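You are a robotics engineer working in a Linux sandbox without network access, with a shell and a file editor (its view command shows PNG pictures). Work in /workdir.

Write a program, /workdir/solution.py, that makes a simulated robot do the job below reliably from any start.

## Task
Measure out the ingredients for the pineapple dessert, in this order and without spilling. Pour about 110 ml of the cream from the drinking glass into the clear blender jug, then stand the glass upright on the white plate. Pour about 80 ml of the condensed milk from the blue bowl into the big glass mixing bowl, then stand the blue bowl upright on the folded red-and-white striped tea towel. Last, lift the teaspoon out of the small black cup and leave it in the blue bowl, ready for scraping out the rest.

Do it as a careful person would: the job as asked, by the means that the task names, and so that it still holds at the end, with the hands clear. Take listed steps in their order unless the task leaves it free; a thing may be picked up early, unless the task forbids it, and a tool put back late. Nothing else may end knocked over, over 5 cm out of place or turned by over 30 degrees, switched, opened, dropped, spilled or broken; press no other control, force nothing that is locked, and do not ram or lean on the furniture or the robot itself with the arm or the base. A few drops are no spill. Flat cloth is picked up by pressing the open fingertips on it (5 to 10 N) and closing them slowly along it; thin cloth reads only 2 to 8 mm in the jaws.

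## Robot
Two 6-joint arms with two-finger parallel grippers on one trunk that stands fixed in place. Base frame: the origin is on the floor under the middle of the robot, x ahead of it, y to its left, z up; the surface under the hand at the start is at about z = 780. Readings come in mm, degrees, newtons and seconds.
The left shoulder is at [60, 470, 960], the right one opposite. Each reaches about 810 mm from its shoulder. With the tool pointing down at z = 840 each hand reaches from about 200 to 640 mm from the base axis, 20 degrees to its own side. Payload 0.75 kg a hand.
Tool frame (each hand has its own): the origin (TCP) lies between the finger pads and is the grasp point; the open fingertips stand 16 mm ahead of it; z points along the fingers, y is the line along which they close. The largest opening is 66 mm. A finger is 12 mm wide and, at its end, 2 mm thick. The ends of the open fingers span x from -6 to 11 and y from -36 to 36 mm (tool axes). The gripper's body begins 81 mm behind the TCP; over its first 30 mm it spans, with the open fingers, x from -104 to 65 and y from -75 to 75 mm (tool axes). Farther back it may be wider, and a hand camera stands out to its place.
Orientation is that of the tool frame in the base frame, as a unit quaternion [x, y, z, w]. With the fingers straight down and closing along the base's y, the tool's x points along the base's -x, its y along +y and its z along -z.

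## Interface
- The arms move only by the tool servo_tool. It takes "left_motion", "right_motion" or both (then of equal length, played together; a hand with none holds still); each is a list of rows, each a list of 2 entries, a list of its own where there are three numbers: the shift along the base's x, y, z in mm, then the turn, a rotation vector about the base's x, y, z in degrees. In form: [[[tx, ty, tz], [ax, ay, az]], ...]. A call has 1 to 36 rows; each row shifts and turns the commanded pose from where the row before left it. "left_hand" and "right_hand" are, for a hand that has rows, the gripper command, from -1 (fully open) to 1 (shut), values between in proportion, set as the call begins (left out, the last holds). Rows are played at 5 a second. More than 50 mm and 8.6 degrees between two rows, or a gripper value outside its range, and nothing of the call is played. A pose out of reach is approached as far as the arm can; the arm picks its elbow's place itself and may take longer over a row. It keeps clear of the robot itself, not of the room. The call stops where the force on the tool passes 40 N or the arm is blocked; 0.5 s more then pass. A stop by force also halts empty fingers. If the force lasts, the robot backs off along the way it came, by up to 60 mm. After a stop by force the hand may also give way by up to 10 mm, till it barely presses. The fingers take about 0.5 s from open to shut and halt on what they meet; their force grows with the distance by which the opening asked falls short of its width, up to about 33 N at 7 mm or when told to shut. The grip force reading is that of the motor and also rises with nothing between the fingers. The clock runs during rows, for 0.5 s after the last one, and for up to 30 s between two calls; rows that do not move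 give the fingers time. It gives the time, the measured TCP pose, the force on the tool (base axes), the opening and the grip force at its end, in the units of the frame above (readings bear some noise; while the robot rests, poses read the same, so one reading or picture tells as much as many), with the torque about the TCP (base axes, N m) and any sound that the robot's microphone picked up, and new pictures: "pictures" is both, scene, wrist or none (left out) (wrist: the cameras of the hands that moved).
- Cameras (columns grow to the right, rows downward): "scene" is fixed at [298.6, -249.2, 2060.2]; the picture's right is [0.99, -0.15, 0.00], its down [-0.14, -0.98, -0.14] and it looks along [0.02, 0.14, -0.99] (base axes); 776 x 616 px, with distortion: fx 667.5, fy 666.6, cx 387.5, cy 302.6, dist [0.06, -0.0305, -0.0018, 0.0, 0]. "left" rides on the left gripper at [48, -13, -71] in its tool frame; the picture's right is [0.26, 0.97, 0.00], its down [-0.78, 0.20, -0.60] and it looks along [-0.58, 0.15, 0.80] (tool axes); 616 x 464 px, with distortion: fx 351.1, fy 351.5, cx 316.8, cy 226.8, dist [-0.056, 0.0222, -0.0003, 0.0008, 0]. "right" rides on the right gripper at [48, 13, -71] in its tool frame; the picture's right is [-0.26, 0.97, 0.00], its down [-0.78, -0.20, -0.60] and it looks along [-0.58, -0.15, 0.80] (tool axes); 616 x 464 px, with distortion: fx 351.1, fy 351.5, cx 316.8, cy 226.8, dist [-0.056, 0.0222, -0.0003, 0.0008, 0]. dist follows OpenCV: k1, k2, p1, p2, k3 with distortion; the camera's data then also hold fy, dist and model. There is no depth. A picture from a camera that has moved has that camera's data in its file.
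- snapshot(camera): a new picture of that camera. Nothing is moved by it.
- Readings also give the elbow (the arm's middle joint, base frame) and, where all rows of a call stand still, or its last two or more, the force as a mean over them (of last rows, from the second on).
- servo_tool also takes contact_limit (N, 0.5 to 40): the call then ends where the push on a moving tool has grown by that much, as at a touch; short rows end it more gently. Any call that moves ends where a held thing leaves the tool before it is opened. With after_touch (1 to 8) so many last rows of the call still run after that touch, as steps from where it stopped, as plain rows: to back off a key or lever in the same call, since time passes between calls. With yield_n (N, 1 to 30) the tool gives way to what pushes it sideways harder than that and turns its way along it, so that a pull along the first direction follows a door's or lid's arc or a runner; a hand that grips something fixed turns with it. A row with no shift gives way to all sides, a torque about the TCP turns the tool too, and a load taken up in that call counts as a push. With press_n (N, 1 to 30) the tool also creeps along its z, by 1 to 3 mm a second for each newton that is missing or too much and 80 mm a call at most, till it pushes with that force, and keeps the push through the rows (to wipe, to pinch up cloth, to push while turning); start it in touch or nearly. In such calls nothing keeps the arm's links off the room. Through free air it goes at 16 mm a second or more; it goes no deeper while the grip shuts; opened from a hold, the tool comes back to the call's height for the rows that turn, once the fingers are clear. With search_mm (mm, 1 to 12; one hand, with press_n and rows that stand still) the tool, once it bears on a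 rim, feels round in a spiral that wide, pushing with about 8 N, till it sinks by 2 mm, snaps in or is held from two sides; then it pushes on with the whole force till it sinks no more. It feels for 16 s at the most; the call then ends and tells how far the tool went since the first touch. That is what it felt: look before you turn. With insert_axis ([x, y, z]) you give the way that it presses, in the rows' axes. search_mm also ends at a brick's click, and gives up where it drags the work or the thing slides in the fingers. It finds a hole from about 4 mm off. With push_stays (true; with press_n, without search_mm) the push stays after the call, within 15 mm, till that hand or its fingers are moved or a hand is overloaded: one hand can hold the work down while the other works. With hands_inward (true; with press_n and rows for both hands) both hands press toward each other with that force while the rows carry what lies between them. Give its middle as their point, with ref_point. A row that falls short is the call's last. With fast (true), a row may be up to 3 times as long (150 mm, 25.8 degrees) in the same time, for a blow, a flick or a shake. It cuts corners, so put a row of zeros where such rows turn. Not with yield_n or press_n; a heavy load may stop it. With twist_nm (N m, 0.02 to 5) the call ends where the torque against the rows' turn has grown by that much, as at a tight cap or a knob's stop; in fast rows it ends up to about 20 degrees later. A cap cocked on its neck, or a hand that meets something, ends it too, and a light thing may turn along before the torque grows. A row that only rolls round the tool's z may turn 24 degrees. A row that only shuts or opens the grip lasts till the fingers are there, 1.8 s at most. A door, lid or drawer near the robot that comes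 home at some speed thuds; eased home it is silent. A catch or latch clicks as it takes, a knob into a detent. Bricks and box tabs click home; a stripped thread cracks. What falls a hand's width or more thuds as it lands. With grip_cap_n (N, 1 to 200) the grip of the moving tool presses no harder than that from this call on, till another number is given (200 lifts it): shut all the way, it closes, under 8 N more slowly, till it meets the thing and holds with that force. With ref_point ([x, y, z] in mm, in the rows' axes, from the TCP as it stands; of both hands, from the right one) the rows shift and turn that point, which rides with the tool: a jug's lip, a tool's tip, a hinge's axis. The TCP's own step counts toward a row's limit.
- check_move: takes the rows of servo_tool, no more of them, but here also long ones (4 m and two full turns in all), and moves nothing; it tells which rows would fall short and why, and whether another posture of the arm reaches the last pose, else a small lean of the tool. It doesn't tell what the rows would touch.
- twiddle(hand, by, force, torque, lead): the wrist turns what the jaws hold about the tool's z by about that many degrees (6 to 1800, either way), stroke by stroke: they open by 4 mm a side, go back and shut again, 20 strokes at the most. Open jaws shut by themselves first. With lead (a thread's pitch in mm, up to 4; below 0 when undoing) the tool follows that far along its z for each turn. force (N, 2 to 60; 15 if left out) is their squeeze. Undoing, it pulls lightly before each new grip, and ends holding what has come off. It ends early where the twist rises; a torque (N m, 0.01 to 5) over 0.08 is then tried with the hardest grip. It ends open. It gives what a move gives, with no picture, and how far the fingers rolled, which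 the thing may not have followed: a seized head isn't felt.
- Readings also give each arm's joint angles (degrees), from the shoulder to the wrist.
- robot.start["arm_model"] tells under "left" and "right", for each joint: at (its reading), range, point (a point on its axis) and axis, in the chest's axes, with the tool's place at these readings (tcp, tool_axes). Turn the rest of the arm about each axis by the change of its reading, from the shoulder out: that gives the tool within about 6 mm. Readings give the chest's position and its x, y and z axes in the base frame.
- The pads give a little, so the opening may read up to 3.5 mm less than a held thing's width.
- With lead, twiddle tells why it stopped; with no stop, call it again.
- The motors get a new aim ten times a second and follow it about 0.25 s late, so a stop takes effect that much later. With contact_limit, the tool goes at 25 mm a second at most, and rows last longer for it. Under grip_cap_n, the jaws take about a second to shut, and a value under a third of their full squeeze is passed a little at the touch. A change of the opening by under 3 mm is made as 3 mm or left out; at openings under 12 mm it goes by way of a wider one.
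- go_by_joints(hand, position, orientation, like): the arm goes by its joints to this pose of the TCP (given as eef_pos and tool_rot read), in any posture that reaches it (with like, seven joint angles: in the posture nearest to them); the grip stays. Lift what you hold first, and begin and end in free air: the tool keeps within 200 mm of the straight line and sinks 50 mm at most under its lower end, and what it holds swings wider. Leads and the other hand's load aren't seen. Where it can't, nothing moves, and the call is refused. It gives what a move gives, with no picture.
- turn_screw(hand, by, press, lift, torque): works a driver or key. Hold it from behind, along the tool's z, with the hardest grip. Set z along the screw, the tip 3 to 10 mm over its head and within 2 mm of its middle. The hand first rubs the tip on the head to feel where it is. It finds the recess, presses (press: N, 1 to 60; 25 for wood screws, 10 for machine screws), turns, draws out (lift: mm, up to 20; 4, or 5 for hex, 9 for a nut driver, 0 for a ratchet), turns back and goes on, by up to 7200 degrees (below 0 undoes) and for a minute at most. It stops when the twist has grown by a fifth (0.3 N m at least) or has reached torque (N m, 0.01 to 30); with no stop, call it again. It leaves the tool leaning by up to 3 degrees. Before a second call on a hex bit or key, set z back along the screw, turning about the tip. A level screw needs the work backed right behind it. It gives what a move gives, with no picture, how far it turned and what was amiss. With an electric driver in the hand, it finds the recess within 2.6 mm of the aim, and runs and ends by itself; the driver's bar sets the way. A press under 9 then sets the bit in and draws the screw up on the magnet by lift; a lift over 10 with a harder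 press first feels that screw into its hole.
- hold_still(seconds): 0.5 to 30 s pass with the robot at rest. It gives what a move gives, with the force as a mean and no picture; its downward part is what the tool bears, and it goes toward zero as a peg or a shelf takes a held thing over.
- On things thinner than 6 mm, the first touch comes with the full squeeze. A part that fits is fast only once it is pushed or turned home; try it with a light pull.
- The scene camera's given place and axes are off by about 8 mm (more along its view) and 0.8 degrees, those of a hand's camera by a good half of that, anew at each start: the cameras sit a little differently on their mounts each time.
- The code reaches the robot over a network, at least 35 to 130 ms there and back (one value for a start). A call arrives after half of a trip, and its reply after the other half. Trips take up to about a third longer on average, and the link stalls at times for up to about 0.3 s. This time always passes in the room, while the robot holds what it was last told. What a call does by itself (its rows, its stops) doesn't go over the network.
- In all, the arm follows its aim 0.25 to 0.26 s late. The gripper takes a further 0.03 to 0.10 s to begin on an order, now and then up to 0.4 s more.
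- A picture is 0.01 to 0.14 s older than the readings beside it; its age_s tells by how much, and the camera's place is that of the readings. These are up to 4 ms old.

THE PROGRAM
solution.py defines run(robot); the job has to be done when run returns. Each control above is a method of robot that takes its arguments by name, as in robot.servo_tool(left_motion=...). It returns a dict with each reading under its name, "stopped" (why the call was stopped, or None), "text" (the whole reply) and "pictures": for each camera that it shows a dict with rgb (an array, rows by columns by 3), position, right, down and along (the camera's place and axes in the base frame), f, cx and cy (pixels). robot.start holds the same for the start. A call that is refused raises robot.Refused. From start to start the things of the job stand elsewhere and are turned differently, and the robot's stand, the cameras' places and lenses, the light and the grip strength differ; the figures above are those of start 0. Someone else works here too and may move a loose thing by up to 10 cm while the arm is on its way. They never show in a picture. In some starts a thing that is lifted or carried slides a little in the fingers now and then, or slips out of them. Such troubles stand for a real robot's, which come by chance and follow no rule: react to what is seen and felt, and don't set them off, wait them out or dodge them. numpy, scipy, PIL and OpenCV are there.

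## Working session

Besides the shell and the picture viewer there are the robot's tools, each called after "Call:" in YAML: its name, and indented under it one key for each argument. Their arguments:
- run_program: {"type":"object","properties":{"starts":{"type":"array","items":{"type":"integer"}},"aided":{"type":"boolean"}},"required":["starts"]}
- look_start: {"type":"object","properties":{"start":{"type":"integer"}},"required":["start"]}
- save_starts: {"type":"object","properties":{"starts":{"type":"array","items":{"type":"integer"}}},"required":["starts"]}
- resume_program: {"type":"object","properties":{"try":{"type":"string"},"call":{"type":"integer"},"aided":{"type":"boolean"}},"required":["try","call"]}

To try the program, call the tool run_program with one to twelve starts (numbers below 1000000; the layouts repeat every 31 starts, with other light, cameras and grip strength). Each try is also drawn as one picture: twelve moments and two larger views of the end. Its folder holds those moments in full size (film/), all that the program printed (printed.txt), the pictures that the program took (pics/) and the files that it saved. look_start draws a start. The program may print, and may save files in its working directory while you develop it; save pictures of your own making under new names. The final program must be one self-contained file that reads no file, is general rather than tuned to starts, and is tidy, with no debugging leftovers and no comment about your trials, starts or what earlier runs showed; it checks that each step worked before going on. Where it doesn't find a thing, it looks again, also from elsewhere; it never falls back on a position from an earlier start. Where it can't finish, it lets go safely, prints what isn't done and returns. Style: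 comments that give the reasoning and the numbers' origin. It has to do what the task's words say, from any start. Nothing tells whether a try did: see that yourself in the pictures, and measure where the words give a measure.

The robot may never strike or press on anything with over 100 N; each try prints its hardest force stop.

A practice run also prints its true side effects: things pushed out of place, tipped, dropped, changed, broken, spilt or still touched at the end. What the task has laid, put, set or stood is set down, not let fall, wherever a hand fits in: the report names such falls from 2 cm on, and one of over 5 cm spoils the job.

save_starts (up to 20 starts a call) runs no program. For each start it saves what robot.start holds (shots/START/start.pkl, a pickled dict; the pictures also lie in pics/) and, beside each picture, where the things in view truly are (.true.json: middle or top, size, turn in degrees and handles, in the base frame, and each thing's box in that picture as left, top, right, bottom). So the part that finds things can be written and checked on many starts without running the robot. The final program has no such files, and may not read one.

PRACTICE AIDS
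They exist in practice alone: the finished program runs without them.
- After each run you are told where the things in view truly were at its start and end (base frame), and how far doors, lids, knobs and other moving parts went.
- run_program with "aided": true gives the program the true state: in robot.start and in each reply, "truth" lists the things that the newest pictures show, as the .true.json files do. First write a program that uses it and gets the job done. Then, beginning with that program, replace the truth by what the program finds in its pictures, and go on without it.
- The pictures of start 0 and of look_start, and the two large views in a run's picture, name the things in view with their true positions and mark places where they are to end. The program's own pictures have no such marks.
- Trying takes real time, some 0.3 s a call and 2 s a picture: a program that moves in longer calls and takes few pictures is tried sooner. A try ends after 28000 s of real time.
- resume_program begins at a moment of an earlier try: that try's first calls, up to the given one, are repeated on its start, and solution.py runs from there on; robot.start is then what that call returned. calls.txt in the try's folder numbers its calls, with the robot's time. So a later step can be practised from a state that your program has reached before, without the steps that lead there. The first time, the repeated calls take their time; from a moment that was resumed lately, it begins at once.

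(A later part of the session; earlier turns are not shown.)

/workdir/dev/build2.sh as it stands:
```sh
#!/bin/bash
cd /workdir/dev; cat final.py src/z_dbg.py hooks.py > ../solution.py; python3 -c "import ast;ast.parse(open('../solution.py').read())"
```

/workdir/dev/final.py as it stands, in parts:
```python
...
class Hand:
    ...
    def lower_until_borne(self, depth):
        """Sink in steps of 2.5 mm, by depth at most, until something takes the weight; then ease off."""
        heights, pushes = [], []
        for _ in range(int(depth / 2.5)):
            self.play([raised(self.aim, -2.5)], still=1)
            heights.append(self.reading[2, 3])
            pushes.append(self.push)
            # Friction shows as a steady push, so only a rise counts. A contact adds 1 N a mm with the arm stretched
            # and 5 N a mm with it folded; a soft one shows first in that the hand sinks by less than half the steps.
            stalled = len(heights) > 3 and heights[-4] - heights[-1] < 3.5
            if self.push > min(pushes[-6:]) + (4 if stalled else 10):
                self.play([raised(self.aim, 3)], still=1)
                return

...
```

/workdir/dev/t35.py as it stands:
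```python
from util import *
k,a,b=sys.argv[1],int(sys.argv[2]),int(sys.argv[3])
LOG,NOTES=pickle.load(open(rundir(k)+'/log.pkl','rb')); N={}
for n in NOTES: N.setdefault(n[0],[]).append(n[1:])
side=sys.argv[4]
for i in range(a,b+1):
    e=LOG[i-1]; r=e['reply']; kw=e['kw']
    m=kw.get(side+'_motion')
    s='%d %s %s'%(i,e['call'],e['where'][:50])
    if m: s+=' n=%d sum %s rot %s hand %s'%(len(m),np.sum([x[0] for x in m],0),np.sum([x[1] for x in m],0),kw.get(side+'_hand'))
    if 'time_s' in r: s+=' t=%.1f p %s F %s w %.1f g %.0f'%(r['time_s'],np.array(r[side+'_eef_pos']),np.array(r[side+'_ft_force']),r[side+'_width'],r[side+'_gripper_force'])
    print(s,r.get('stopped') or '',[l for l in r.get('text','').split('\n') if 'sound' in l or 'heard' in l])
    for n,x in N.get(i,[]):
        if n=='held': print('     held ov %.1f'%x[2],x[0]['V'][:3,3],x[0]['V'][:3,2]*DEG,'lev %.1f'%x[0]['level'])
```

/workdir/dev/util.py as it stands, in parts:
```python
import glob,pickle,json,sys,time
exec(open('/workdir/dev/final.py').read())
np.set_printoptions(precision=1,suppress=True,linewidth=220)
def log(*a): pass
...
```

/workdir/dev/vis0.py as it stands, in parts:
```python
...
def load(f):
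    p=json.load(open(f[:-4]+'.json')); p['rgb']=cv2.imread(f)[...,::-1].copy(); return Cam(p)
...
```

```bash
cd /workdir/dev; python3 t35.py 030_start70 81 92 left; python3 t35.py 030_start70 109 125 left;  python3 t35.py 030_start70 146 177 left; grep -n "best grip the teaspoon" ../runs/030_start70/printed.txt
```

```text
81 servo_tool play<follow<reach<close_in<pick n=2 sum [-6.7  0.7 -8.6] rot [ 0.5  0.4 -0. ] hand 0.0 t=806.3 p [429.8 103.8 800.2] F [-4.   3.7  2.8] w 32.8 g 0  []
82 snapshot look<sight<close_in<pick  []
83 servo_tool play<lower_until_borne<pick n=2 sum [ 0.   0.  -2.5] rot [-0. -0.  0.] hand None t=807.3 p [429.2 103.8 798.4] F [ 7.5 -6.3  4.2] w 32.8 g 0  []
84 servo_tool play<lower_until_borne<pick n=2 sum [ 0.   0.  -2.5] rot [-0. -0.  0.] hand None t=808.2 p [429.1 103.8 798.1] F [-3.9  5.   3.9] w 32.8 g 0  []
85 servo_tool play<lower_until_borne<pick n=2 sum [ 0.   0.  -2.5] rot [-0. -0.  0.] hand None t=809.2 p [429.5 102.5 797.1] F [ 3.3 -2.   4.9] w 32.8 g 0  []
86 servo_tool play<lower_until_borne<pick n=2 sum [ 0.   0.  -2.5] rot [-0. -0.  0.] hand None t=810.1 p [430.  102.6 795.7] F [ 12.3 -10.3  10.3] w 32.5 g 0  []
87 servo_tool play<lower_until_borne<pick n=2 sum [0. 0. 3.] rot [-0. -0.  0.] hand None t=811.0 p [429.9 102.6 795.8] F [ 13.3 -12.7   7.8] w 32.6 g 0  []
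88 servo_tool play<shut_on<pick n=6 sum [0. 0. 0.] rot [-0. -0.  0.] hand 1.0 t=813.0 p [429.  101.9 799.6] F [-11.2   9.9   7.5] w 1.4 g 34  []
89 servo_tool play<release<withdraw<recover n=3 sum [0. 0. 0.] rot [-0. -0.  0.] hand 0.3939393939393939 t=814.3 p [428.7 102.1 796.5] F [ 4.  -3.6  4.7] w 20.2 g 0  []
90 servo_tool play<release<withdraw<recover n=3 sum [0. 0. 0.] rot [-0. -0.  0.] hand 0.0 t=815.7 p [429.2 103.  795.9] F [ 4.2 -3.3  6. ] w 33.3 g 0  []
91 servo_tool play<follow<reach<withdraw<recover n=12 sum [ 0.  0. 70.] rot [-0. -0.  0.] hand None t=818.6 p [425.3 106.6 840.3] F [-2.   2.8 -8.1] w 33.3 g 0  []
92 servo_tool play<follow<reach<withdraw<recover n=6 sum [ 3.9 -3.6 25.6] rot [-2.3 -2.   0. ] hand None t=820.4 p [429.6 102.4 866.2] F [ 6.6 -7.8 -6. ] w 33.3 g 0  []
109 servo_tool play<follow<reach<close_in<pick n=3 sum [ -2.8   3.4 -22.9] rot [-0.4 -0.2 -0. ] hand 0.0 t=874.1 p [437.1  87.8 820.8] F [ 25.8 -29.6  -3.9] w 33.0 g 0  []
110 servo_tool play<follow<reach<close_in<pick n=3 sum [ 1.2 -3.6 16.8] rot [-1.4 -1.2  0.7] hand 0.0 t=875.2 p [438.7  84.5 834.9] F [ 5.9 -7.6 -6.4] w 33.0 g 0  []
111 servo_tool play<follow<reach<close_in<pick n=2 sum [-0.4 -0.3  2.7] rot [-0.2 -0.1  0. ] hand 0.0 t=876.1 p [439.1  84.5 838.3] F [ 16.6 -17.1  -5. ] w 33.0 g 0  []
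112 snapshot look<sight<close_in<pick  []
113 servo_tool play<follow<reach<close_in<pick n=4 sum [ -4.3   6.1 -30. ] rot [-0.   0.1 -0.8] hand 0.0 t=877.6 p [433.3  90.3 809.4] F [ 23.6 -26.4  -4.6] w 33.0 g 0  []
114 snapshot look<sight<close_in<pick  []
115 servo_tool play<lower_until_borne<pick n=2 sum [ 0.   0.  -2.5] rot [-0. -0.  0.] hand None t=878.6 p [432.9  90.5 807.8] F [ 23.3 -26.   -4.8] w 33.0 g 0  []
116 servo_tool play<lower_until_borne<pick n=2 sum [ 0.   0.  -2.5] rot [-0. -0.  0.] hand None t=879.5 p [433.4  90.  807.8] F [ 20.  -22.5  -4.2] w 33.0 g 0  []
117 servo_tool play<lower_until_borne<pick n=2 sum [ 0.   0.  -2.5] rot [-0. -0.  0.] hand None t=880.5 p [433.8  89.9 807.5] F [-1.2  1.  -4.5] w 33.0 g 0  []
118 servo_tool play<lower_until_borne<pick n=2 sum [ 0.   0.  -2.5] rot [-0. -0.  0.] hand None t=881.4 p [434.   89.8 807.8] F [ 0.2  0.8 -2.6] w 33.0 g 0  []
119 servo_tool play<lower_until_borne<pick n=2 sum [ 0.   0.  -2.5] rot [-0. -0.  0.] hand None t=882.3 p [434.1  89.7 808. ] F [ 0.2  0.2 -2.6] w 33.0 g 0  []
120 servo_tool play<lower_until_borne<pick n=2 sum [ 0.   0.  -2.5] rot [-0. -0.  0.] hand None t=883.3 p [435.   89.  807.8] F [ 3.5 -3.8  0.2] w 33.0 g 0  []
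121 servo_tool play<lower_until_borne<pick n=2 sum [0. 0. 3.] rot [-0. -0.  0.] hand None t=884.2 p [435.1  88.9 807.9] F [ 3.5 -4.6 -1. ] w 33.0 g 0  []
122 servo_tool play<shut_on<pick n=6 sum [0. 0. 0.] rot [-0. -0.  0.] hand 1.0 t=886.1 p [434.9  89.  805.5] F [ 15.8 -18.9  -2. ] w 0.0 g 26  []
123 servo_tool play<release<withdraw<recover n=3 sum [0. 0. 0.] rot [-0. -0.  0.] hand 0.3939393939393939 t=887.5 p [434.6  88.9 805.6] F [ 7.3 -8.6 -3. ] w 20.1 g 0  []
124 servo_tool play<release<withdraw<recover n=3 sum [0. 0. 0.] rot [-0. -0.  0.] hand 0.0 t=888.8 p [435.1  90.  806.2] F [-9.7 10.6 -3.8] w 33.0 g 0  []
125 servo_tool play<follow<reach<withdraw<recover n=12 sum [ 0.  0. 70.] rot [-0. -0.  0.] hand None t=891.8 p [434.7  89.7 864.4] F [-2.1  1.2 -9.4] w 33.0 g 0  []
146 servo_tool play<follow<reach<close_in<pick n=2 sum [-2.6  0.1 -1.9] rot [ 0.1  0.1 -0.5] hand 0.0 t=944.1 p [428.1  98.9 803.9] F [ 5.8 -6.2  4.2] w 33.0 g 0  []
147 servo_tool play<follow<reach<close_in<pick n=2 sum [ 0.9 -2.4  4. ] rot [-0.2 -0.3 -0.1] hand 0.0 t=945.1 p [427.1  99.2 804.6] F [-11.4  13.9   0.4] w 33.0 g 0  []
148 servo_tool play<follow<reach<close_in<pick n=2 sum [ 1.9 -2.7  3.3] rot [-0.5 -0.6 -0.1] hand 0.0 t=946.0 p [428.3  96.  807. ] F [-6.5  7.2  2.1] w 33.0 g 0  []
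149 snapshot look<sight<close_in<pick  []
150 servo_tool play<lower_until_borne<pick n=2 sum [ 0.   0.  -2.5] rot [-0.  0. -0.] hand None t=947.0 p [429.1  95.2 806.9] F [-4.5  5.1  2.8] w 33.0 g 0  []
151 servo_tool play<lower_until_borne<pick n=2 sum [ 0.   0.  -2.5] rot [-0.  0. -0.] hand None t=948.0 p [430.1  94.2 807. ] F [-4.2  5.   3.9] w 33.0 g 0  []
152 servo_tool play<lower_until_borne<pick n=2 sum [ 0.   0.  -2.5] rot [-0.  0. -0.] hand None t=948.9 p [430.7  93.5 806.4] F [-0.2  1.8  4.3] w 33.0 g 0  []
153 servo_tool play<lower_until_borne<pick n=2 sum [ 0.   0.  -2.5] rot [-0.  0. -0.] hand None t=949.9 p [431.1  92.9 804.6] F [ 2.4 -2.9  5.8] w 33.0 g 0  []
154 servo_tool play<lower_until_borne<pick n=2 sum [ 0.   0.  -2.5] rot [-0.  0. -0.] hand None t=950.8 p [430.7  93.4 801.7] F [-1.3  1.8  5.4] w 33.0 g 0  []
155 servo_tool play<lower_until_borne<pick n=2 sum [ 0.   0.  -2.5] rot [-0.  0. -0.] hand None t=951.7 p [430.9  93.2 799.5] F [-0.6  0.6  4.9] w 33.0 g 0  []
156 servo_tool play<lower_until_borne<pick n=2 sum [ 0.   0.  -2.5] rot [-0.  0. -0.] hand None t=952.7 p [431.   93.3 797.1] F [ 2.2 -1.8  5.1] w 33.0 g 0  []
157 servo_tool play<lower_until_borne<pick n=2 sum [ 0.   0.  -2.5] rot [-0.  0. -0.] hand None t=953.6 p [430.7  93.5 794.6] F [-3.7  5.   5.9] w 33.0 g 0  []
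158 servo_tool play<lower_until_borne<pick n=2 sum [ 0.   0.  -2.5] rot [-0.  0. -0.] hand None t=954.5 p [430.9  93.5 794.5] F [-0.9  0.2 10.4] w 32.8 g 0  []
159 servo_tool play<lower_until_borne<pick n=2 sum [ 0.   0.  -2.5] rot [-0.  0. -0.] hand None t=955.5 p [431.1  93.4 794.4] F [-3.   2.5 14.8] w 32.6 g 0  []
160 servo_tool play<lower_until_borne<pick n=2 sum [0. 0. 3.] rot [-0.  0. -0.] hand None t=956.4 p [431.1  93.4 794.5] F [-4.7  5.4 11.7] w 32.6 g 0  []
161 servo_tool play<shut_on<pick n=6 sum [0. 0. 0.] rot [-0.  0. -0.] hand 1.0 t=958.4 p [432.   93.4 794.6] F [-11.1  12.6   6.8] w 6.6 g 33  []
162 servo_tool play<follow<reach<pick n=15 sum [-15.   25.9  80. ] rot [-0.  0. -0.] hand None t=961.9 p [412.8 119.1 851.8] F [ 13.3 -14.4  -4.9] w 6.6 g 33  []
163 servo_tool play<follow<reach<pick n=5 sum [ 4.2  0.2 22.8] rot [-1.2 -1.4  0.2] hand None t=963.4 p [415.2 121.6 870.6] F [-1.6  0.5 -9.1] w 6.6 g 33  []
164 servo_tool play<follow<reach<carry<lay n=10 sum [ 0.   0.  84.3] rot [ 0. -0. -0.] hand None t=966.5 p [421.  116.9 955.7] F [ 1.  -2.  -8.2] w 6.6 g 33  []
165 servo_tool play<follow<reach<carry<lay n=36 sum [-45.6 -59.3  -0.5] rot [ 23.  -13.9 -75.8] hand None t=974.3 p [375.3  59.3 959. ] F [ 12.7 -21.4   2. ] w 6.6 g 34  []
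166 servo_tool play<follow<reach<carry<lay n=24 sum [-22.5 -29.2  -0.3] rot [ 11.3  -6.9 -37.4] hand None t=979.6 p [353.1  30.2 959.4] F [  7.4 -16.1  -0.7] w 6.6 g 33  []
167 snapshot look<sight_bowl<lay  []
168 servo_tool play<follow<reach<lay n=8 sum [  9.8  12.3 -36.2] rot [-1.5 -2.  -0.8] hand None t=982.3 p [361.6  42.1 923.8] F [  8.6 -19.8  -1.2] w 6.6 g 33  []
169 snapshot look<sight_bowl<lay  []
170 servo_tool play<follow<reach<lay n=6 sum [  1.3   0.4 -28.6] rot [-0.6 -0.2  0.6] hand None t=984.6 p [363.9  43.8 911.7] F [ 3.3 -6.9  4.4] w 6.6 g 33  []
171 servo_tool play<follow<reach<lay n=4 sum [ -1.   -1.3 -16.5] rot [1.7 0.9 0.1] hand None t=986.0 p [363.1  45.5 895.6] F [-7.2 17.2 -0.1] w 6.6 g 34  []
172 snapshot look<sight_bowl<lay  []
173 servo_tool play<follow<reach<arrive<lay n=5 sum [ -0.2  -3.  -12.4] rot [ 0.1  0.  -0.1] hand None t=988.0 p [362.5  42.7 884.8] F [-3.   6.2  4.2] w 6.6 g 33  []
174 servo_tool play<release<lay n=3 sum [0. 0. 0.] rot [ 0. -0. -0.] hand 0.3939393939393939 t=989.4 p [362.5  42.2 885. ] F [-2.   6.8  3.3] w 19.7 g 0  []
175 servo_tool play<release<lay n=3 sum [0. 0. 0.] rot [ 0. -0. -0.] hand 0.0 t=990.7 p [363.   40.8 885.2] F [ 0.6 -1.2  3.7] w 32.6 g 0  []
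176 servo_tool play<lay n=2 sum [0. 0. 0.] rot [ 0. -0. -0.] hand -0.5151515151515151 t=991.8 p [362.2  40.8 884.6] F [-4.   6.9  1.9] w 49.6 g 0  []
177 servo_tool play<follow<reach<lay n=13 sum [-23.1   0.8  69.3] rot [ 0. -0. -0.] hand None t=995.0 p [340.1  42.5 933.1] F [ 0.5 -0.3 -9.4] w 49.6 g 0  []
17:#20 best grip the teaspoon 20.28 
34:#65 best grip the teaspoon 6.64 
50:#102 best grip the teaspoon 4.73 
65:#135 best grip the teaspoon 13.71 
```

```bash
cd /workdir/dev; cat > ed5.py <<'E'
s=open('final.py').read()
def rep(a,b):
    global s
    assert s.count(a)==1,(s.count(a),a)
    s=s.replace(a,b)
rep('''            # and 5 N a mm with it folded; a soft one shows first in that the hand sinks by less than half the steps.
            stalled = len(heights) > 3 and heights[-4] - heights[-1] < 3.5
''','''            # and 5 N a mm with it folded. A soft one shows first in that the hand, once the joints have come unstuck,
            # sinks by less than half the steps.
            stalled = len(heights) > 3 and heights[-4] - heights[-1] < 3.5 < heights[0] - heights[-1]
''')
open('final.py','w').write(s)
E
python3 ed5.py; awk 'length>120' final.py; ./build2.sh; cat > t43.py <<'E'
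from util import *
for d in sorted(glob.glob('/workdir/runs/02[346]_*')):
    LOG,NOTES=pickle.load(open(d+'/log.pkl','rb')); H=[];P=[]
    for e in LOG:
        if 'lower_until' in e['where']:
            side='left' if 'left_motion' in e['kw'] else 'right'; H.append(e['reply'][side+'_eef_pos'][2]); P.append(e['reply'][side+'_ft_force'][2])
        elif H:
            H=H[:-1];P=P[:-1]; print(d[-11:],side[0],'n %2d sunk %5.1f last3 %4.1f rise %4.1f'%(len(H),H[0]-H[-1],H[max(-4,-len(H))]-H[-1],P[-1]-min(P[-6:]))); H=[];P=[]
E
python3 t43.py
```

```text
023_start40 r n 12 sunk  23.4 last3  3.8 rise 16.0
023_start40 l n 13 sunk  25.4 last3  2.3 rise  6.6
023_start44 r n 11 sunk  20.4 last3  3.2 rise 10.8
023_start44 l n 11 sunk  19.3 last3  2.7 rise  6.8
023_start44 l n 10 sunk  17.1 last3  1.7 rise  5.4
023_start44 l n 11 sunk  17.0 last3  1.9 rise  8.4
023_start48 r n  8 sunk  14.6 last3  3.8 rise 13.4
023_start48 l n 11 sunk  20.7 last3  3.2 rise  6.4
023_start49 r n 10 sunk  19.6 last3  4.0 rise 12.4
023_start49 l n 11 sunk  19.3 last3  1.7 rise  9.8
023_start53 r n 12 sunk  22.7 last3  2.9 rise 12.8
023_start53 l n 12 sunk  23.1 last3  3.1 rise  6.9
023_start62 r n  9 sunk  16.2 last3  5.1 rise 12.8
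023_start62 l n 11 sunk  20.4 last3  3.4 rise  7.9
024_start64 r n 11 sunk  21.5 last3  3.5 rise 12.5
024_start64 l n 10 sunk  17.5 last3  3.1 rise  7.0
024_start66 r n 10 sunk  18.4 last3  2.6 rise 11.9
024_start66 l n 13 sunk  25.6 last3  1.7 rise  9.6
024_start67 r n 11 sunk  20.6 last3  2.9 rise 13.2
024_start67 l n 11 sunk  19.1 last3  1.7 rise  8.6
024_start68 r n 11 sunk  21.8 last3  4.6 rise 12.4
024_start68 l n 11 sunk  19.7 last3  2.0 rise  7.3
024_start70 r n 13 sunk  19.1 last3  2.0 rise  9.9
024_start70 r n 10 sunk  18.3 last3  4.0 rise 15.5
024_start70 l n 11 sunk  18.9 last3  1.4 rise  7.1
024_start72 r n 10 sunk  19.1 last3  4.3 rise 11.9
024_start72 l n 12 sunk  22.5 last3  2.1 rise  9.8
024_start73 r n 10 sunk  19.4 last3  3.5 rise 13.9
024_start73 l n 11 sunk  19.9 last3  2.8 rise  7.4
024_start76 r n 11 sunk  21.7 last3  4.0 rise 12.4
024_start76 l n 10 sunk  17.4 last3  2.1 rise  7.4
024_start77 r n  9 sunk  18.9 last3  4.7 rise 11.6
024_start77 l n  9 sunk  14.6 last3  2.1 rise 10.5
024_start81 r n 10 sunk  16.5 last3  3.1 rise 18.0
024_start81 l n 13 sunk  25.0 last3  3.1 rise  6.8
024_start82 r n 13 sunk  22.1 last3  3.2 rise  8.0
024_start82 r n  9 sunk  16.4 last3  4.0 rise 10.9
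024_start82 l n 10 sunk  18.8 last3  3.2 rise  7.5
024_start83 r n 11 sunk  20.7 last3  2.5 rise 16.6
024_start83 l n 13 sunk  25.0 last3  2.3 rise  9.4
026_start70 r n  9 sunk  17.4 last3  6.0 rise 10.3
026_start70 l n 11 sunk  18.9 last3  1.3 rise  6.3
026_start76 r n 11 sunk  21.2 last3  3.3 rise 16.5
026_start76 l n 10 sunk  17.1 last3  2.8 rise  7.6
026_start81 r n  9 sunk  15.9 last3  4.1 rise 12.8
026_start81 l n 12 sunk  23.1 last3  2.6 rise  6.1
026_start82 r n 12 sunk  22.4 last3  2.6 rise  7.3
026_start82 r n  9 sunk  17.5 last3  5.9 rise 10.2
026_start82 l n 11 sunk  19.6 last3  2.1 rise  9.6
026_start83 r n 11 sunk  21.5 last3  4.0 rise 16.2
026_start83 l n 13 sunk  24.4 last3  2.5 rise  9.8
```

Call:
run_program:
  starts: [94,96,100,105,109,85,86,87,88,89,90,91]

```text
start 94: the program ran to its end; ended at 712 s after 264 calls; force stops 0; side effects: none; picture: runs/031_start94/film.png
truly, at the start (base frame, mm): drinking glass middle [527.0, -309.0, 826.0], turned 6.0 degrees; blender jug middle [430.0, -60.0, 891.0], turned -90.0 degrees; side plate middle [304.0, -320.0, 790.0], turned -179.0 degrees; blue bowl middle [460.0, 110.0, 811.0], turned -90.0 degrees; glass mixing bowl middle [460.0, 310.0, 830.0], turned -90.0 degrees; folded tea towel middle [290.0, 100.0, 788.0], turned -90.0 degrees; teaspoon middle [592.0, 124.0, 834.0], turned -75.0 degrees; filler cap middle [320.0, 700.0, 801.0], turned -90.0 degrees; blender lid middle [320.0, 700.0, 792.0], turned -90.0 degrees
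truly, at the end (base frame, mm): drinking glass middle [298.0, -317.0, 832.0], turned 40.0 degrees; blender jug middle [430.0, -60.0, 891.0], turned -90.0 degrees; side plate middle [304.0, -320.0, 790.0], turned -179.0 degrees; blue bowl middle [276.0, 103.0, 827.0], turned -101.0 degrees; glass mixing bowl middle [460.0, 310.0, 830.0], turned -90.0 degrees; folded tea towel middle [290.0, 100.0, 788.0], turned -90.0 degrees; teaspoon middle [311.0, 124.0, 844.0], turned -145.0 degrees; filler cap middle [320.0, 700.0, 801.0], turned -90.0 degrees; blender lid middle [320.0, 700.0, 792.0], turned -90.0 degrees; kitchen scale tare button middle [504.0, 715.0, 799.0], slid to -0.0 (shut 0.0, open 2.0); whisk middle [610.0, 635.0, 807.0], turned 2.0 degrees
truly, parts that move: kitchen scale tare button slides from 0 (shut) to 2 (open) mm: -0 at the start, -0 to -0 on the way, -0 at the end; blender speed dial turns from 0 (shut) to 135 (open) degrees: 0 at the start, 0 to 0 on the way, 0 at the end; jug safety pin slides from 0 (shut) to 5 (open) mm: -0 at the start, -0 to -0 on the way, -0 at the end; pulse button slides from 0 (shut) to 3 (open) mm: -0 at the start, -0 to -0 on the way, -0 at the end
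59.8 11.3] ax [ 30.6  19.  -44.6] lev 29.81 up [ 31.4  20.4 -43.4] share 1.00 1.00 175.44 21.50
#188 stage 29.97 poured 11.20 short 5.98 lead -2.82
#189 spot blender jug [ 439.1  -71.7 1001. ] 0.60 hover
#189 spot white plate [ 316.3 -312.6  800. ] 1.00 hover
#189 spot mixing bowl [464.7 311.3 881. ] 0.50 hover
#189 spot mixing bowl [466.2 313.3 881. ] 0.74 hover
#189 spot tea towel [292.3 107.9 798. ] 0.65 hover
#189 spot black cup [614.6 109.3 836. ] 0.79 hover
#189 spot saucepan [771.2 136.2 878. ] 0.68 hover
#189 best set down the blue bowl 26.29 -55
#193 spot tea towel [249.6  80.1 798. ] 0.19 hover
#193 best uncover the tea towel 24.78 [ 70.  121.2  70. ]
#197 spot tea towel [292.7 107.7 798. ] 0.65 survey
#201 held p [-3.8 59.7 11. ] ax [ 30.4  19.3 -44.5] lev 29.67 up [ 30.8  18.7 -44.5] share 1.00 0.98 176.79 22.05
#214 best grip the blue bowl 34.20 -55
#216 standing p [-46.7  16.1 190.7] ax [ 31.   17.9 -44.7] lev 0.00 up [ 31.   17.9 -44.7] share 1.00 0.00 516.35
#219 standing p [-31.5   7.8 139.2] ax [ 30.9  18.9 -44.4] lev 29.38 up [ 30.9  18.9 -44.4] share 1.00 0.99 179.46
#221 standing p [-31.6  10.8 135.8] ax [ 31.   18.9 -44.3] lev 29.41 up [ 31.   18.9 -44.3] share 1.00 0.99 179.12
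#221 RESULT blue bowl 74.02 72.10
#224 spot tea towel [274.9 105.2 798. ] 0.62 on_stand
Poured 72 ml from the blue bowl.
#226 spot black cup [613.6 109.1 836. ] 0.89 survey
#227 spot saucepan [771.7 136.7 878. ] 0.68 find
#227 spot mixing bowl [463.7 311.7 881. ] 0.44 find
#227 spot mixing bowl [469.7 322.5 881. ] 0.86 find
#227 spot blender jug [ 439.1  -71.7 1001. ] 0.66 find
#228 spoon 1.00 [594.3 188.4 881. ] [-10.6  42.6  36.8]
#228 best grip the teaspoon 23.18 
#231 spoon 1.00 [574.8 185.4 881. ] [-10.6  42.6  36.8]
#234 spoon 1.00 [576.3 179.8 871.4] [-7.5 43.2 36.8]
#237 spoon 1.00 [576.9 180.  865.1] [-6.1 43.5 36.8]
#239 spoon 1.00 [581.3 176.7 868.6] [-3.4 43.8 36.8]
#241 spoon 1.00 [580.9 176.8 872.1] [-3.8 43.7 36.8]
#244 best lay down the teaspoon 37.75 [30 36]
#248 standing p [ 24.4  26.7 144.4] ax [ 24.8 -12.8 -50.1] lev 0.00 up [ 24.8 -12.8 -50.1] share 0.92 0.00 516.35
#251 standing p [48.4 -3.5 92.3] ax [ 25.3 -11.7 -50.1] lev 0.00 up [ 25.3 -11.7 -50.1] share 0.93 0.00 516.35
#254 standing p [56.8 -2.6 65. ] ax [ 24.9 -11.7 -50.2] lev 0.00 up [ 24.9 -11.7 -50.2] share 0.94 0.00 516.35
#260 best grip the blue bowl 19.27 -60
#263 standing p [-11.5  31.2 130.7] ax [ 31.4  18.2 -44.3] lev 0.00 up [ 31.4  18.2 -44.3] share 0.91 0.00 516.35
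Done.

start 96: the program ran to its end; ended at 816 s after 304 calls; force stops 0; side effects: none; picture: runs/031_start96/film.png
truly, at the start (base frame, mm): drinking glass middle [484.0, -286.0, 826.0], turned 7.0 degrees; blender jug middle [430.0, -110.0, 891.0], turned -90.0 degrees; side plate middle [287.0, -421.0, 790.0], turned -5.0 degrees; blue bowl middle [460.0, 60.0, 811.0], turned -90.0 degrees; glass mixing bowl middle [470.0, 289.0, 830.0], turned 87.0 degrees; folded tea towel middle [290.0, 50.0, 788.0], turned -90.0 degrees; teaspoon middle [592.0, 74.0, 834.0], turned -75.0 degrees; filler cap middle [320.0, 650.0, 801.0], turned -90.0 degrees; blender lid middle [320.0, 650.0, 792.0], turned -90.0 degrees
truly, at the end (base frame, mm): drinking glass middle [290.0, -420.0, 832.0], turned 36.0 degrees; blender jug middle [430.0, -110.0, 891.0], turned -90.0 degrees; side plate middle [287.0, -421.0, 790.0], turned -5.0 degrees; blue bowl middle [296.0, 38.0, 827.0], turned -94.0 degrees; glass mixing bowl middle [470.0, 289.0, 830.0], turned 87.0 degrees; folded tea towel middle [290.0, 50.0, 788.0], turned -90.0 degrees; teaspoon middle [324.0, 61.0, 842.0], turned -157.0 degrees; filler cap middle [320.0, 650.0, 801.0], turned -90.0 degrees; blender lid middle [320.0, 650.0, 792.0], turned -90.0 degrees; kitchen scale tare button middle [504.0, 665.0, 799.0], slid to -0.0 (shut 0.0, open 2.0); whisk middle [610.0, 585.0, 807.0], turned 2.0 degrees
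truly, parts that move: kitchen scale tare button slides from 0 (shut) to 2 (open) mm: -0 at the start, -0 to -0 on the way, -0 at the end; blender speed dial turns from 0 (shut) to 135 (open) degrees: 0 at the start, 0 to 0 on the way, 0 at the end; jug safety pin slides from 0 (shut) to 5 (open) mm: -0 at the start, -0 to -0 on the way, -0 at the end
6 poured 37.58 short -5.80 lead -0.72
#216 spot blender jug [ 423.4 -134.6 1001. ] 0.78 hover
#216 spot white plate [ 278.7 -426.7  800. ] 0.93 hover
#216 spot mixing bowl [505.5 401.5 881. ] 0.36 hover
#216 spot mixing bowl [462.6 280.9 881. ] 0.88 hover
#216 spot tea towel [284.4  42.8 798. ] 0.66 hover
#216 spot black cup [589.6  38.6 836. ] 0.85 hover
#216 spot saucepan [746.7  67.4 878. ] 0.98 hover
#216 best set down the blue bowl 26.02 -60
#220 spot tea towel [334.2  43.8 798. ] 0.26 hover
#220 best uncover the tea towel 24.78 [-70.  121.2  70. ]
#225 spot tea towel [285.2  43.  798. ] 0.65 survey
#229 held p [-3.6 60.8 22.6] ax [ 26.3  16.  -48.3] lev 29.34 up [ 29.2  18.4 -45.7] share 0.40 1.00 179.82 9.81
#233 held p [-3.1 59.7 21.4] ax [ 24.   19.4 -48.2] lev 30.89 up [ 28.5  18.9 -45.9] share 0.70 1.00 165.66 14.45
#253 best grip the blue bowl 22.00 -60
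#255 standing p [-58.3  29.9 198.5] ax [ 31.3  18.4 -44.4] lev 0.00 up [ 31.3  18.4 -44.4] share 1.00 0.00 516.35
#258 standing p [-35.8  10.6 152.7] ax [ 30.7  19.9 -44.1] lev 31.04 up [ 30.7  19.9 -44.1] share 1.00 1.00 164.29
#260 standing p [-36.9  11.6 151.1] ax [ 30.8  19.8 -44.1] lev 31.04 up [ 30.8  19.8 -44.1] share 1.00 1.00 164.32
#260 RESULT blue bowl 85.80 85.24
#263 spot tea towel [307.7  43.4 798. ] 0.51 on_stand
Poured 85 ml from the blue bowl.
#265 spot black cup [589.3  38.7 836. ] 0.86 survey
#266 spot saucepan [747.7  67.4 878. ] 0.98 find
#266 spot mixing bowl [465.6 278.9 881. ] 0.31 find
#266 spot mixing bowl [462.4 280.  881. ] 1.00 find
#266 spot blender jug [ 423.4 -134.6 1001. ] 0.78 find
#267 spoon 0.81 [568.6 120.5 881. ] [-13.6  41.7  36.8]
#267 best grip the teaspoon 25.77 
#270 spoon 1.00 [580.6 120.5 881. ] [-7.6 43.2 36.8]
#272 spoon 1.00 [578.1 121.7 890.6] [-7.7 43.2 36.8]
#274 spoon 1.00 [578.8 121.6 889.7] [-7.6 43.2 36.8]
#277 spoon 1.00 [578.9 121.8 889. ] [-7.8 43.2 36.8]
#282 spoon 1.00 [579.4 121.8 886.3] [-7.7 43.2 36.8]
#285 best lay down the teaspoon 39.94 [30 36]
#289 standing p [ 23.4  13.1 123.6] ax [ 19.6 -16.2 -51.3] lev 0.00 up [ 19.6 -16.2 -51.3] share 0.98 0.00 516.35
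#292 standing p [43.7  4.4 90.2] ax [ 22.  -14.8 -50.8] lev 0.00 up [ 22.  -14.8 -50.8] share 0.96 0.00 516.35
#294 standing p [55.5 -3.2 66. ] ax [ 21.4 -14.6 -51.1] lev 0.00 up [ 21.4 -14.6 -51.1] share 0.98 0.00 516.35
#300 best grip the blue bowl 25.72 -60
#303 standing p [-43.9  11.3 146.4] ax [ 30.6  19.2 -44.5] lev 0.00 up [ 30.6  19.2 -44.5] share 0.98 0.00 516.35
Done.

start 100: the program ran to its end; ended at 774 s after 294 calls; force stops 0; side effects: none; picture: runs/031_start100/film.png
truly, at the start (base frame, mm): drinking glass middle [589.0, -256.0, 826.0], turned 60.0 degrees; blender jug middle [430.0, -60.0, 891.0], turned -90.0 degrees; side plate middle [331.0, -314.0, 790.0], turned -82.0 degrees; blue bowl middle [460.0, 110.0, 811.0], turned -90.0 degrees; glass mixing bowl middle [524.0, 308.0, 830.0], turned 1.0 degrees; folded tea towel middle [290.0, 100.0, 788.0], turned -90.0 degrees; teaspoon middle [592.0, 124.0, 834.0], turned -75.0 degrees; filler cap middle [320.0, 700.0, 801.0], turned -90.0 degrees; blender lid middle [320.0, 700.0, 792.0], turned -90.0 degrees
truly, at the end (base frame, mm): drinking glass middle [331.0, -316.0, 832.0], turned 102.0 degrees; blender jug middle [430.0, -60.0, 891.0], turned -90.0 degrees; side plate middle [331.0, -314.0, 790.0], turned -82.0 degrees; blue bowl middle [281.0, 98.0, 827.0], turned -99.0 degrees; glass mixing bowl middle [524.0, 308.0, 830.0], turned 1.0 degrees; folded tea towel middle [290.0, 100.0, 788.0], turned -90.0 degrees; teaspoon middle [285.0, 126.0, 840.0], turned -105.0 degrees; whisk middle [610.0, 635.0, 807.0], turned 2.0 degrees
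truly, parts that move: blender speed dial turns from 0 (shut) to 135 (open) degrees: 0 at the start, 0 to 0 on the way, 0 at the end; jug safety pin slides from 0 (shut) to 5 (open) mm: -0 at the start, -0 to -0 on the way, -0 at the end; pulse button slides from 0 (shut) to 3 (open) mm: -0 at the start, -0 to -0 on the way, -0 at the end
27.1  18.9 -46.8] share 1.00 1.00 167.74 18.51
#204 stage 28.16 poured 9.70 short -1.92 lead -0.27
#205 spot blender jug [ 429.9  -74.7 1001. ] 0.78 hover
#205 spot white plate [ 329.4 -309.6  800. ] 0.94 hover
#205 spot mixing bowl [636.1 206.8 881. ] 0.40 hover
#205 spot mixing bowl [521.3 317.3 881. ] 0.64 hover
#205 spot tea towel [280.9 107.9 798. ] 0.67 hover
#205 spot black cup [596.  102.8 836. ] 0.83 hover
#205 spot saucepan [753.4 134.7 878. ] 0.96 hover
#205 best set down the blue bowl 25.45 -60
#209 spot tea towel [240.7   3.3 798. ] 0.09 hover
#209 best uncover the tea towel 23.67 [-190.    0.    0.]
#211 spot tea towel [279.7 107.8 798. ] 0.69 survey
#216 held p [-3.1 59.5 17.2] ax [ 24.4  19.8 -47.9] lev 30.59 up [ 26.2  19.9 -46.9] share 1.00 1.00 168.39 18.33
#234 best grip the blue bowl 22.26 -55
#236 standing p [-50.2  15.6 190.4] ax [ 30.3  19.7 -44.4] lev 0.00 up [ 30.3  19.7 -44.4] share 1.00 0.00 516.35
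#239 standing p [-28.6   9.7 140.6] ax [ 30.8  20.2 -43.9] lev 30.41 up [ 30.8  20.2 -43.9] share 1.00 1.00 170.02
#241 standing p [-28.8  12.1 137.5] ax [ 31.1  19.7 -44. ] lev 30.42 up [ 31.1  19.7 -44. ] share 1.00 1.00 169.86
#241 RESULT blue bowl 81.92 80.82
#244 spot tea towel [311.7 108.8 798. ] 0.46 on_stand
Poured 81 ml from the blue bowl.
#246 spot black cup [596.2 103.4 836. ] 0.91 survey
#247 spot saucepan [753.8 133.9 878. ] 0.98 find
#247 spot mixing bowl [631.9 190.7 881. ] 0.36 find
#247 spot mixing bowl [519.3 317.3 881. ] 1.00 find
#247 spot blender jug [ 430.2  -74.3 1001. ] 0.78 find
#248 spoon 1.00 [578.4 183.9 881. ] [-7.6 43.2 36.8]
#248 best grip the teaspoon 9.11 
#251 spoon 1.00 [579.9 171.9 881. ] [-10.6  42.6  36.8]
#255 spoon 1.00 [582.3 172.7 893.1] [-8.7 43.  36.8]
#260 spoon 1.00 [582.1 172.6 894. ] [-9.  43.  36.8]
#265 spoon 1.00 [581.6 172.8 891.9] [-9.  43.  36.8]
#270 spoon 1.00 [581.1 176.3 886.9] [-9.  43.  36.8]
#273 spoon 1.00 [581.2 175.8 886.5] [-8.9 43.  36.8]
#275 best lay down the teaspoon 46.68 [80 28]
#279 standing p [ 43.7 -15.6 113.7] ax [ 27.6  -0.7 -50.2] lev 0.00 up [ 27.6  -0.7 -50.2] share 0.92 0.00 516.35
#282 standing p [44.3 -0.2 91. ] ax [ 27.5  -1.2 -50.2] lev 0.00 up [ 27.5  -1.2 -50.2] share 0.96 0.00 516.35
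#285 standing p [57.1 -2.3 65.8] ax [ 27.7  -1.6 -50.1] lev 0.00 up [ 27.7  -1.6 -50.1] share 0.94 0.00 516.35
#290 best grip the blue bowl 34.65 -60
#293 standing p [-33.7  -3.  141.7] ax [ 30.5  18.8 -44.7] lev 0.00 up [ 30.5  18.8 -44.7] share 0.96 0.00 516.35
Done.

start 105: the program ran to its end; ended at 694 s after 271 calls; force stops 0; side effects: none; picture: runs/031_start105/film.png
truly, at the start (base frame, mm): drinking glass middle [500.0, -315.0, 826.0], turned 57.0 degrees; blender jug middle [430.0, -60.0, 891.0], turned -90.0 degrees; side plate middle [305.0, -316.0, 790.0], turned -105.0 degrees; blue bowl middle [460.0, 110.0, 811.0], turned -90.0 degrees; glass mixing bowl middle [345.0, 349.0, 830.0], turned 93.0 degrees; folded tea towel middle [290.0, 100.0, 788.0], turned -90.0 degrees; teaspoon middle [592.0, 124.0, 834.0], turned -75.0 degrees; filler cap middle [320.0, 700.0, 801.0], turned -90.0 degrees; blender lid middle [320.0, 700.0, 792.0], turned -90.0 degrees
truly, at the end (base frame, mm): drinking glass middle [309.0, -314.0, 832.0], turned 91.0 degrees; blender jug middle [430.0, -60.0, 891.0], turned -90.0 degrees; side plate middle [305.0, -316.0, 790.0], turned -105.0 degrees; blue bowl middle [283.0, 104.0, 827.0], turned -106.0 degrees; glass mixing bowl middle [345.0, 349.0, 830.0], turned 92.0 degrees; folded tea towel middle [290.0, 100.0, 788.0], turned -90.0 degrees; teaspoon middle [312.0, 117.0, 841.0], turned -162.0 degrees; filler cap middle [320.0, 700.0, 801.0], turned -90.0 degrees; blender lid middle [320.0, 700.0, 792.0], turned -90.0 degrees; kitchen scale tare button middle [504.0, 715.0, 799.0], slid to -0.0 (shut 0.0, open 2.0); whisk middle [610.0, 635.0, 807.0], turned 2.0 degrees
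truly, parts that move: kitchen scale tare button slides from 0 (shut) to 2 (open) mm: -0 at the start, -0 to -0 on the way, -0 at the end; blender speed dial turns from 0 (shut) to 135 (open) degrees: 0 at the start, 0 to 0 on the way, 0 at the end
 -89.9 1001. ] 0.59 hover
#181 spot white plate [ 307.9 -323.5  800. ] 0.98 hover
#181 spot mixing bowl [429.3 327.6 881. ] 0.34 hover
#181 spot mixing bowl [346.  336.8 881. ] 0.76 hover
#181 spot tea towel [283.7  88.3 798. ] 0.63 hover
#181 spot black cup [599.3  85.1 836. ] 0.85 hover
#181 spot saucepan [754.1 114.3 878. ] 0.99 hover
#181 best set down the blue bowl 26.15 -60
#185 spot tea towel [247.   15.8 798. ] 0.10 hover
#185 best uncover the tea towel 23.25 [ 95.  164.5  70. ]
#189 spot tea towel [283.9  88.2 798. ] 0.64 survey
#193 held p [-6.6 60.  14.1] ax [ 27.5  18.7 -46.7] lev 29.60 up [ 31.4  18.6 -44.2] share 0.43 1.00 177.44 17.91
#210 best grip the blue bowl 23.13 -60
#212 standing p [-44.7  32.  185.4] ax [ 32.5  16.6 -44.1] lev 0.00 up [ 32.5  16.6 -44.1] share 1.00 0.00 516.35
#215 standing p [-40.3  11.7 145.6] ax [ 31.3  19.1 -44. ] lev 31.45 up [ 31.3  19.1 -44. ] share 1.00 1.00 160.63
#217 standing p [-39.6  15.1 141.2] ax [ 31.5  19.1 -43.9] lev 31.44 up [ 31.5  19.1 -43.9] share 1.00 0.99 160.72
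#217 RESULT blue bowl 88.47 88.59
#220 spot tea towel [263.9  88.4 798. ] 0.55 on_stand
Poured 89 ml from the blue bowl.
#222 spot black cup [597.8  85.2 836. ] 0.88 survey
#223 spot saucepan [754.3 114.6 878. ] 0.99 find
#223 spot mixing bowl [222.7 300.8 881. ] 0.29 find
#223 spot mixing bowl [345.8 337.  881. ] 0.98 find
#223 spot blender jug [ 429.9  -89.9 1001. ] 0.58 find
#224 spoon 0.98 [578.6 164.5 881. ] [-10.6  42.6  36.8]
#224 best grip the teaspoon 35.41 
#227 spoon 1.00 [580.1 181.  881. ] [-10.6  42.6  36.8]
#230 spoon 1.00 [578.2 174.2 874.8] [-10.4  42.6  36.8]
#235 spoon 1.00 [571.9 171.2 863.2] [-10.2  42.7  36.8]
#238 spoon 1.00 [571.5 168.9 867. ] [-10.   42.7  36.8]
#243 spoon 1.00 [575.1 170.8 872.6] [-7.1 43.3 36.8]
#245 spoon 1.00 [572.5 172.2 871.9] [-9.5 42.9 36.8]
#248 best lay down the teaspoon 38.46 [20 28]
#254 standing p [-16.7   7.1 128.5] ax [ 41.1  -0.2 -39.9] lev 0.00 up [ 41.1  -0.2 -39.9] share 0.86 0.00 516.35
#257 standing p [  3.7  -3.3 125.1] ax [ 41.1   0.1 -39.9] lev 0.00 up [ 41.1   0.1 -39.9] share 0.96 0.00 516.35
#259 standing p [ 29.1  -1.5 100.6] ax [ 40.3  -1.9 -40.7] lev 0.00 up [ 40.3  -1.9 -40.7] share 0.81 0.00 516.35
#261 standing p [50.9  3.2 82.3] ax [ 39.4   0.7 -41.6] lev 0.00 up [ 39.4   0.7 -41.6] share 0.60 0.00 516.35
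#266 best grip the blue bowl 5.70 -55
#270 standing p [-34.2  33.7 125.6] ax [ 30.7  19.1 -44.5] lev 0.00 up [ 30.7  19.1 -44.5] share 0.94 0.00 516.35
Done.

start 109: the program ran to its end; ended at 1155 s after 419 calls; force stops 0; side effects: blue bowl tipped; spilled 166 ml or g; something was spilt; picture: runs/031_start109/film.png
truly, at the start (base frame, mm): drinking glass middle [621.0, -324.0, 826.0], turned 146.0 degrees; blender jug middle [387.0, -109.0, 891.0], turned 168.0 degrees; side plate middle [356.0, -378.0, 790.0], turned -3.0 degrees; blue bowl middle [510.0, 110.0, 811.0], turned -90.0 degrees; glass mixing bowl middle [510.0, 310.0, 830.0], turned -90.0 degrees; folded tea towel middle [340.0, 100.0, 788.0], turned -90.0 degrees; teaspoon middle [642.0, 124.0, 834.0], turned -75.0 degrees; filler cap middle [370.0, 700.0, 801.0], turned -90.0 degrees; blender lid middle [370.0, 700.0, 792.0], turned -90.0 degrees
truly, at the end (base frame, mm): drinking glass middle [362.0, -374.0, 832.0], turned -165.0 degrees; blender jug middle [387.0, -109.0, 891.0], turned 168.0 degrees; side plate middle [356.0, -378.0, 790.0], turned -3.0 degrees; blue bowl middle [475.0, 148.0, 831.0], turned -82.0 degrees; glass mixing bowl middle [510.0, 310.0, 830.0], turned -90.0 degrees; folded tea towel middle [340.0, 100.0, 788.0], turned -90.0 degrees; teaspoon middle [642.0, 124.0, 834.0], turned -75.0 degrees
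truly, parts that move: kitchen scale tare button slides from 0 (shut) to 2 (open) mm: -0 at the start, -0 to -0 on the way, -0 at the end; blender speed dial turns from 0 (shut) to 135 (open) degrees: 0 at the start, 0 to 0 on the way, 0 at the end; jug safety pin slides from 0 (shut) to 5 (open) mm: -0 at the start, -0 to -0 on the way, -0 at the end; pulse button slides from 0 (shut) to 3 (open) mm: -0 at the start, -0 to -0 on the way, -0 at the end
.6 841. ] 0.39 inspect
Trying again: cannot read the level in the blue bowl.
#357 spot blue bowl [486.4 144.6 841. ] 0.39 recover
#357 best grip the blue bowl 20.39 -55
#360 standing p [-46.3  20.4 219.1] ax [ 30.5  19.9 -44.2] lev 0.00 up [ 30.5  19.9 -44.2] share 0.12 0.00 516.35
#363 spot blue bowl [486.4 144.6 841. ] 0.39 inspect
#363 best grip the blue bowl 20.39 -55
#366 standing p [-77.8  33.4 235.6] ax [ 30.   19.6 -44.7] lev 0.00 up [ 30.   19.6 -44.7] share 0.11 0.00 516.35
#369 spot blue bowl [486.4 144.6 841. ] 0.39 inspect
#369 best grip the blue bowl 20.39 -55
#372 standing p [-27.2 -11.4 196.6] ax [ 30.9  20.1 -43.9] lev 0.00 up [ 30.9  20.1 -43.9] share 0.10 0.00 516.35
#375 spot blue bowl [486.4 144.6 841. ] 0.39 inspect
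Trying again: cannot read the level in the blue bowl.
#378 spot blue bowl [486.4 144.6 841. ] 0.39 recover
#378 best grip the blue bowl 20.39 -55
#381 standing p [-44.5  20.2 218.3] ax [ 30.5  19.9 -44.2] lev 0.00 up [ 30.5  19.9 -44.2] share 0.13 0.00 516.35
#384 spot blue bowl [486.2 144.4 841. ] 0.39 inspect
#384 best grip the blue bowl 20.39 -55
#387 standing p [-79.1  27.4 241.6] ax [ 30.2  20.1 -44.3] lev 0.00 up [ 30.2  20.1 -44.3] share 0.10 0.00 516.35
#390 spot blue bowl [486.4 144.6 841. ] 0.39 inspect
#390 best grip the blue bowl 20.39 -55
#393 standing p [-21.   -9.5 196.1] ax [ 30.6  20.3 -44. ] lev 0.00 up [ 30.6  20.3 -44. ] share 0.11 0.00 516.35
#396 spot blue bowl [486.4 144.6 841. ] 0.39 inspect
Trying again: cannot read the level in the blue bowl.
#399 spot blue bowl [486.4 144.6 841. ] 0.39 recover
#399 best grip the blue bowl 20.39 -55
#402 standing p [-51.2   9.  211.7] ax [ 30.6  19.1 -44.5] lev 0.00 up [ 30.6  19.1 -44.5] share 0.13 0.00 516.35
#405 spot blue bowl [486.4 144.6 841. ] 0.40 inspect
#405 best grip the blue bowl 20.39 -55
#408 standing p [-79.2  27.2 234.9] ax [ 30.   20.7 -44.2] lev 0.00 up [ 30.   20.7 -44.2] share 0.10 0.00 516.35
#411 spot blue bowl [486.4 144.6 841. ] 0.39 inspect
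#411 best grip the blue bowl 20.39 -55
#414 standing p [-27.2 -10.4 200.5] ax [ 31.   19.9 -43.9] lev 0.00 up [ 31.   19.9 -43.9] share 0.12 0.00 516.35
#417 spot blue bowl [486.4 144.6 841. ] 0.39 inspect
Trying again: cannot read the level in the blue bowl.
Stopped: too many attempts with the blue bowl.
#420 spot blue bowl [486.4 144.6 841. ] 0.39 recover
Not done: pouring the condensed milk into the mixing bowl and standing the blue bowl on the towel.
Not done: leaving the teaspoon in the blue bowl.

start 85: the program ran to its end; ended at 1597 s after 688 calls; force stops 0; side effects: none; picture: runs/031_start85/film.png
truly, at the start (base frame, mm): drinking glass middle [498.0, -270.0, 826.0], turned -90.0 degrees; blender jug middle [430.0, -60.0, 891.0], turned -90.0 degrees; side plate middle [303.0, -293.0, 790.0], turned 88.0 degrees; blue bowl middle [460.0, 110.0, 811.0], turned -90.0 degrees; glass mixing bowl middle [460.0, 310.0, 830.0], turned -90.0 degrees; folded tea towel middle [290.0, 100.0, 788.0], turned -90.0 degrees; teaspoon middle [592.0, 124.0, 834.0], turned -75.0 degrees; filler cap middle [320.0, 700.0, 801.0], turned -90.0 degrees; blender lid middle [320.0, 700.0, 792.0], turned -90.0 degrees
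truly, at the end (base frame, mm): drinking glass middle [302.0, -289.0, 832.0], turned -55.0 degrees; blender jug middle [430.0, -60.0, 891.0], turned -90.0 degrees; side plate middle [303.0, -293.0, 790.0], turned 88.0 degrees; blue bowl middle [283.0, 102.0, 827.0], turned -112.0 degrees; glass mixing bowl middle [460.0, 310.0, 830.0], turned -90.0 degrees; folded tea towel middle [290.0, 100.0, 788.0], turned -90.0 degrees; teaspoon middle [592.0, 124.0, 834.0], turned -75.0 degrees; blender lid middle [320.0, 700.0, 792.0], turned -90.0 degrees; whisk middle [610.0, 635.0, 807.0], turned 2.0 degrees
truly, parts that move: blender speed dial turns from 0 (shut) to 135 (open) degrees: 0 at the start, 0 to 0 on the way, 0 at the end; jug safety pin slides from 0 (shut) to 5 (open) mm: -0 at the start, -0 to -0 on the way, -0 at the end; pulse button slides from 0 (shut) to 3 (open) mm: -0 at the start, -0 to -0 on the way, -0 at the end
 23.25 [ 95.  164.5  70. ]
#598 spot tea towel [288.6 105.3 798. ] 0.64 survey
#598 best set down the blue bowl 26.29 -55
#602 spot tea towel [246.9  30.5 798. ] 0.08 hover
#602 best uncover the tea towel 23.25 [ 95.  164.5  70. ]
#606 spot tea towel [287.7 102.1 798. ] 0.65 survey
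#610 held p [-4.6 59.5 11. ] ax [ 30.   20.  -44.5] lev 30.45 up [ 30.5  20.5 -44. ] share 0.87 1.00 169.67 22.21
#626 best grip the blue bowl 27.54 -55
#628 standing p [-50.6  24.  185.8] ax [ 31.9  17.7 -44.2] lev 0.00 up [ 31.9  17.7 -44.2] share 1.00 0.00 516.35
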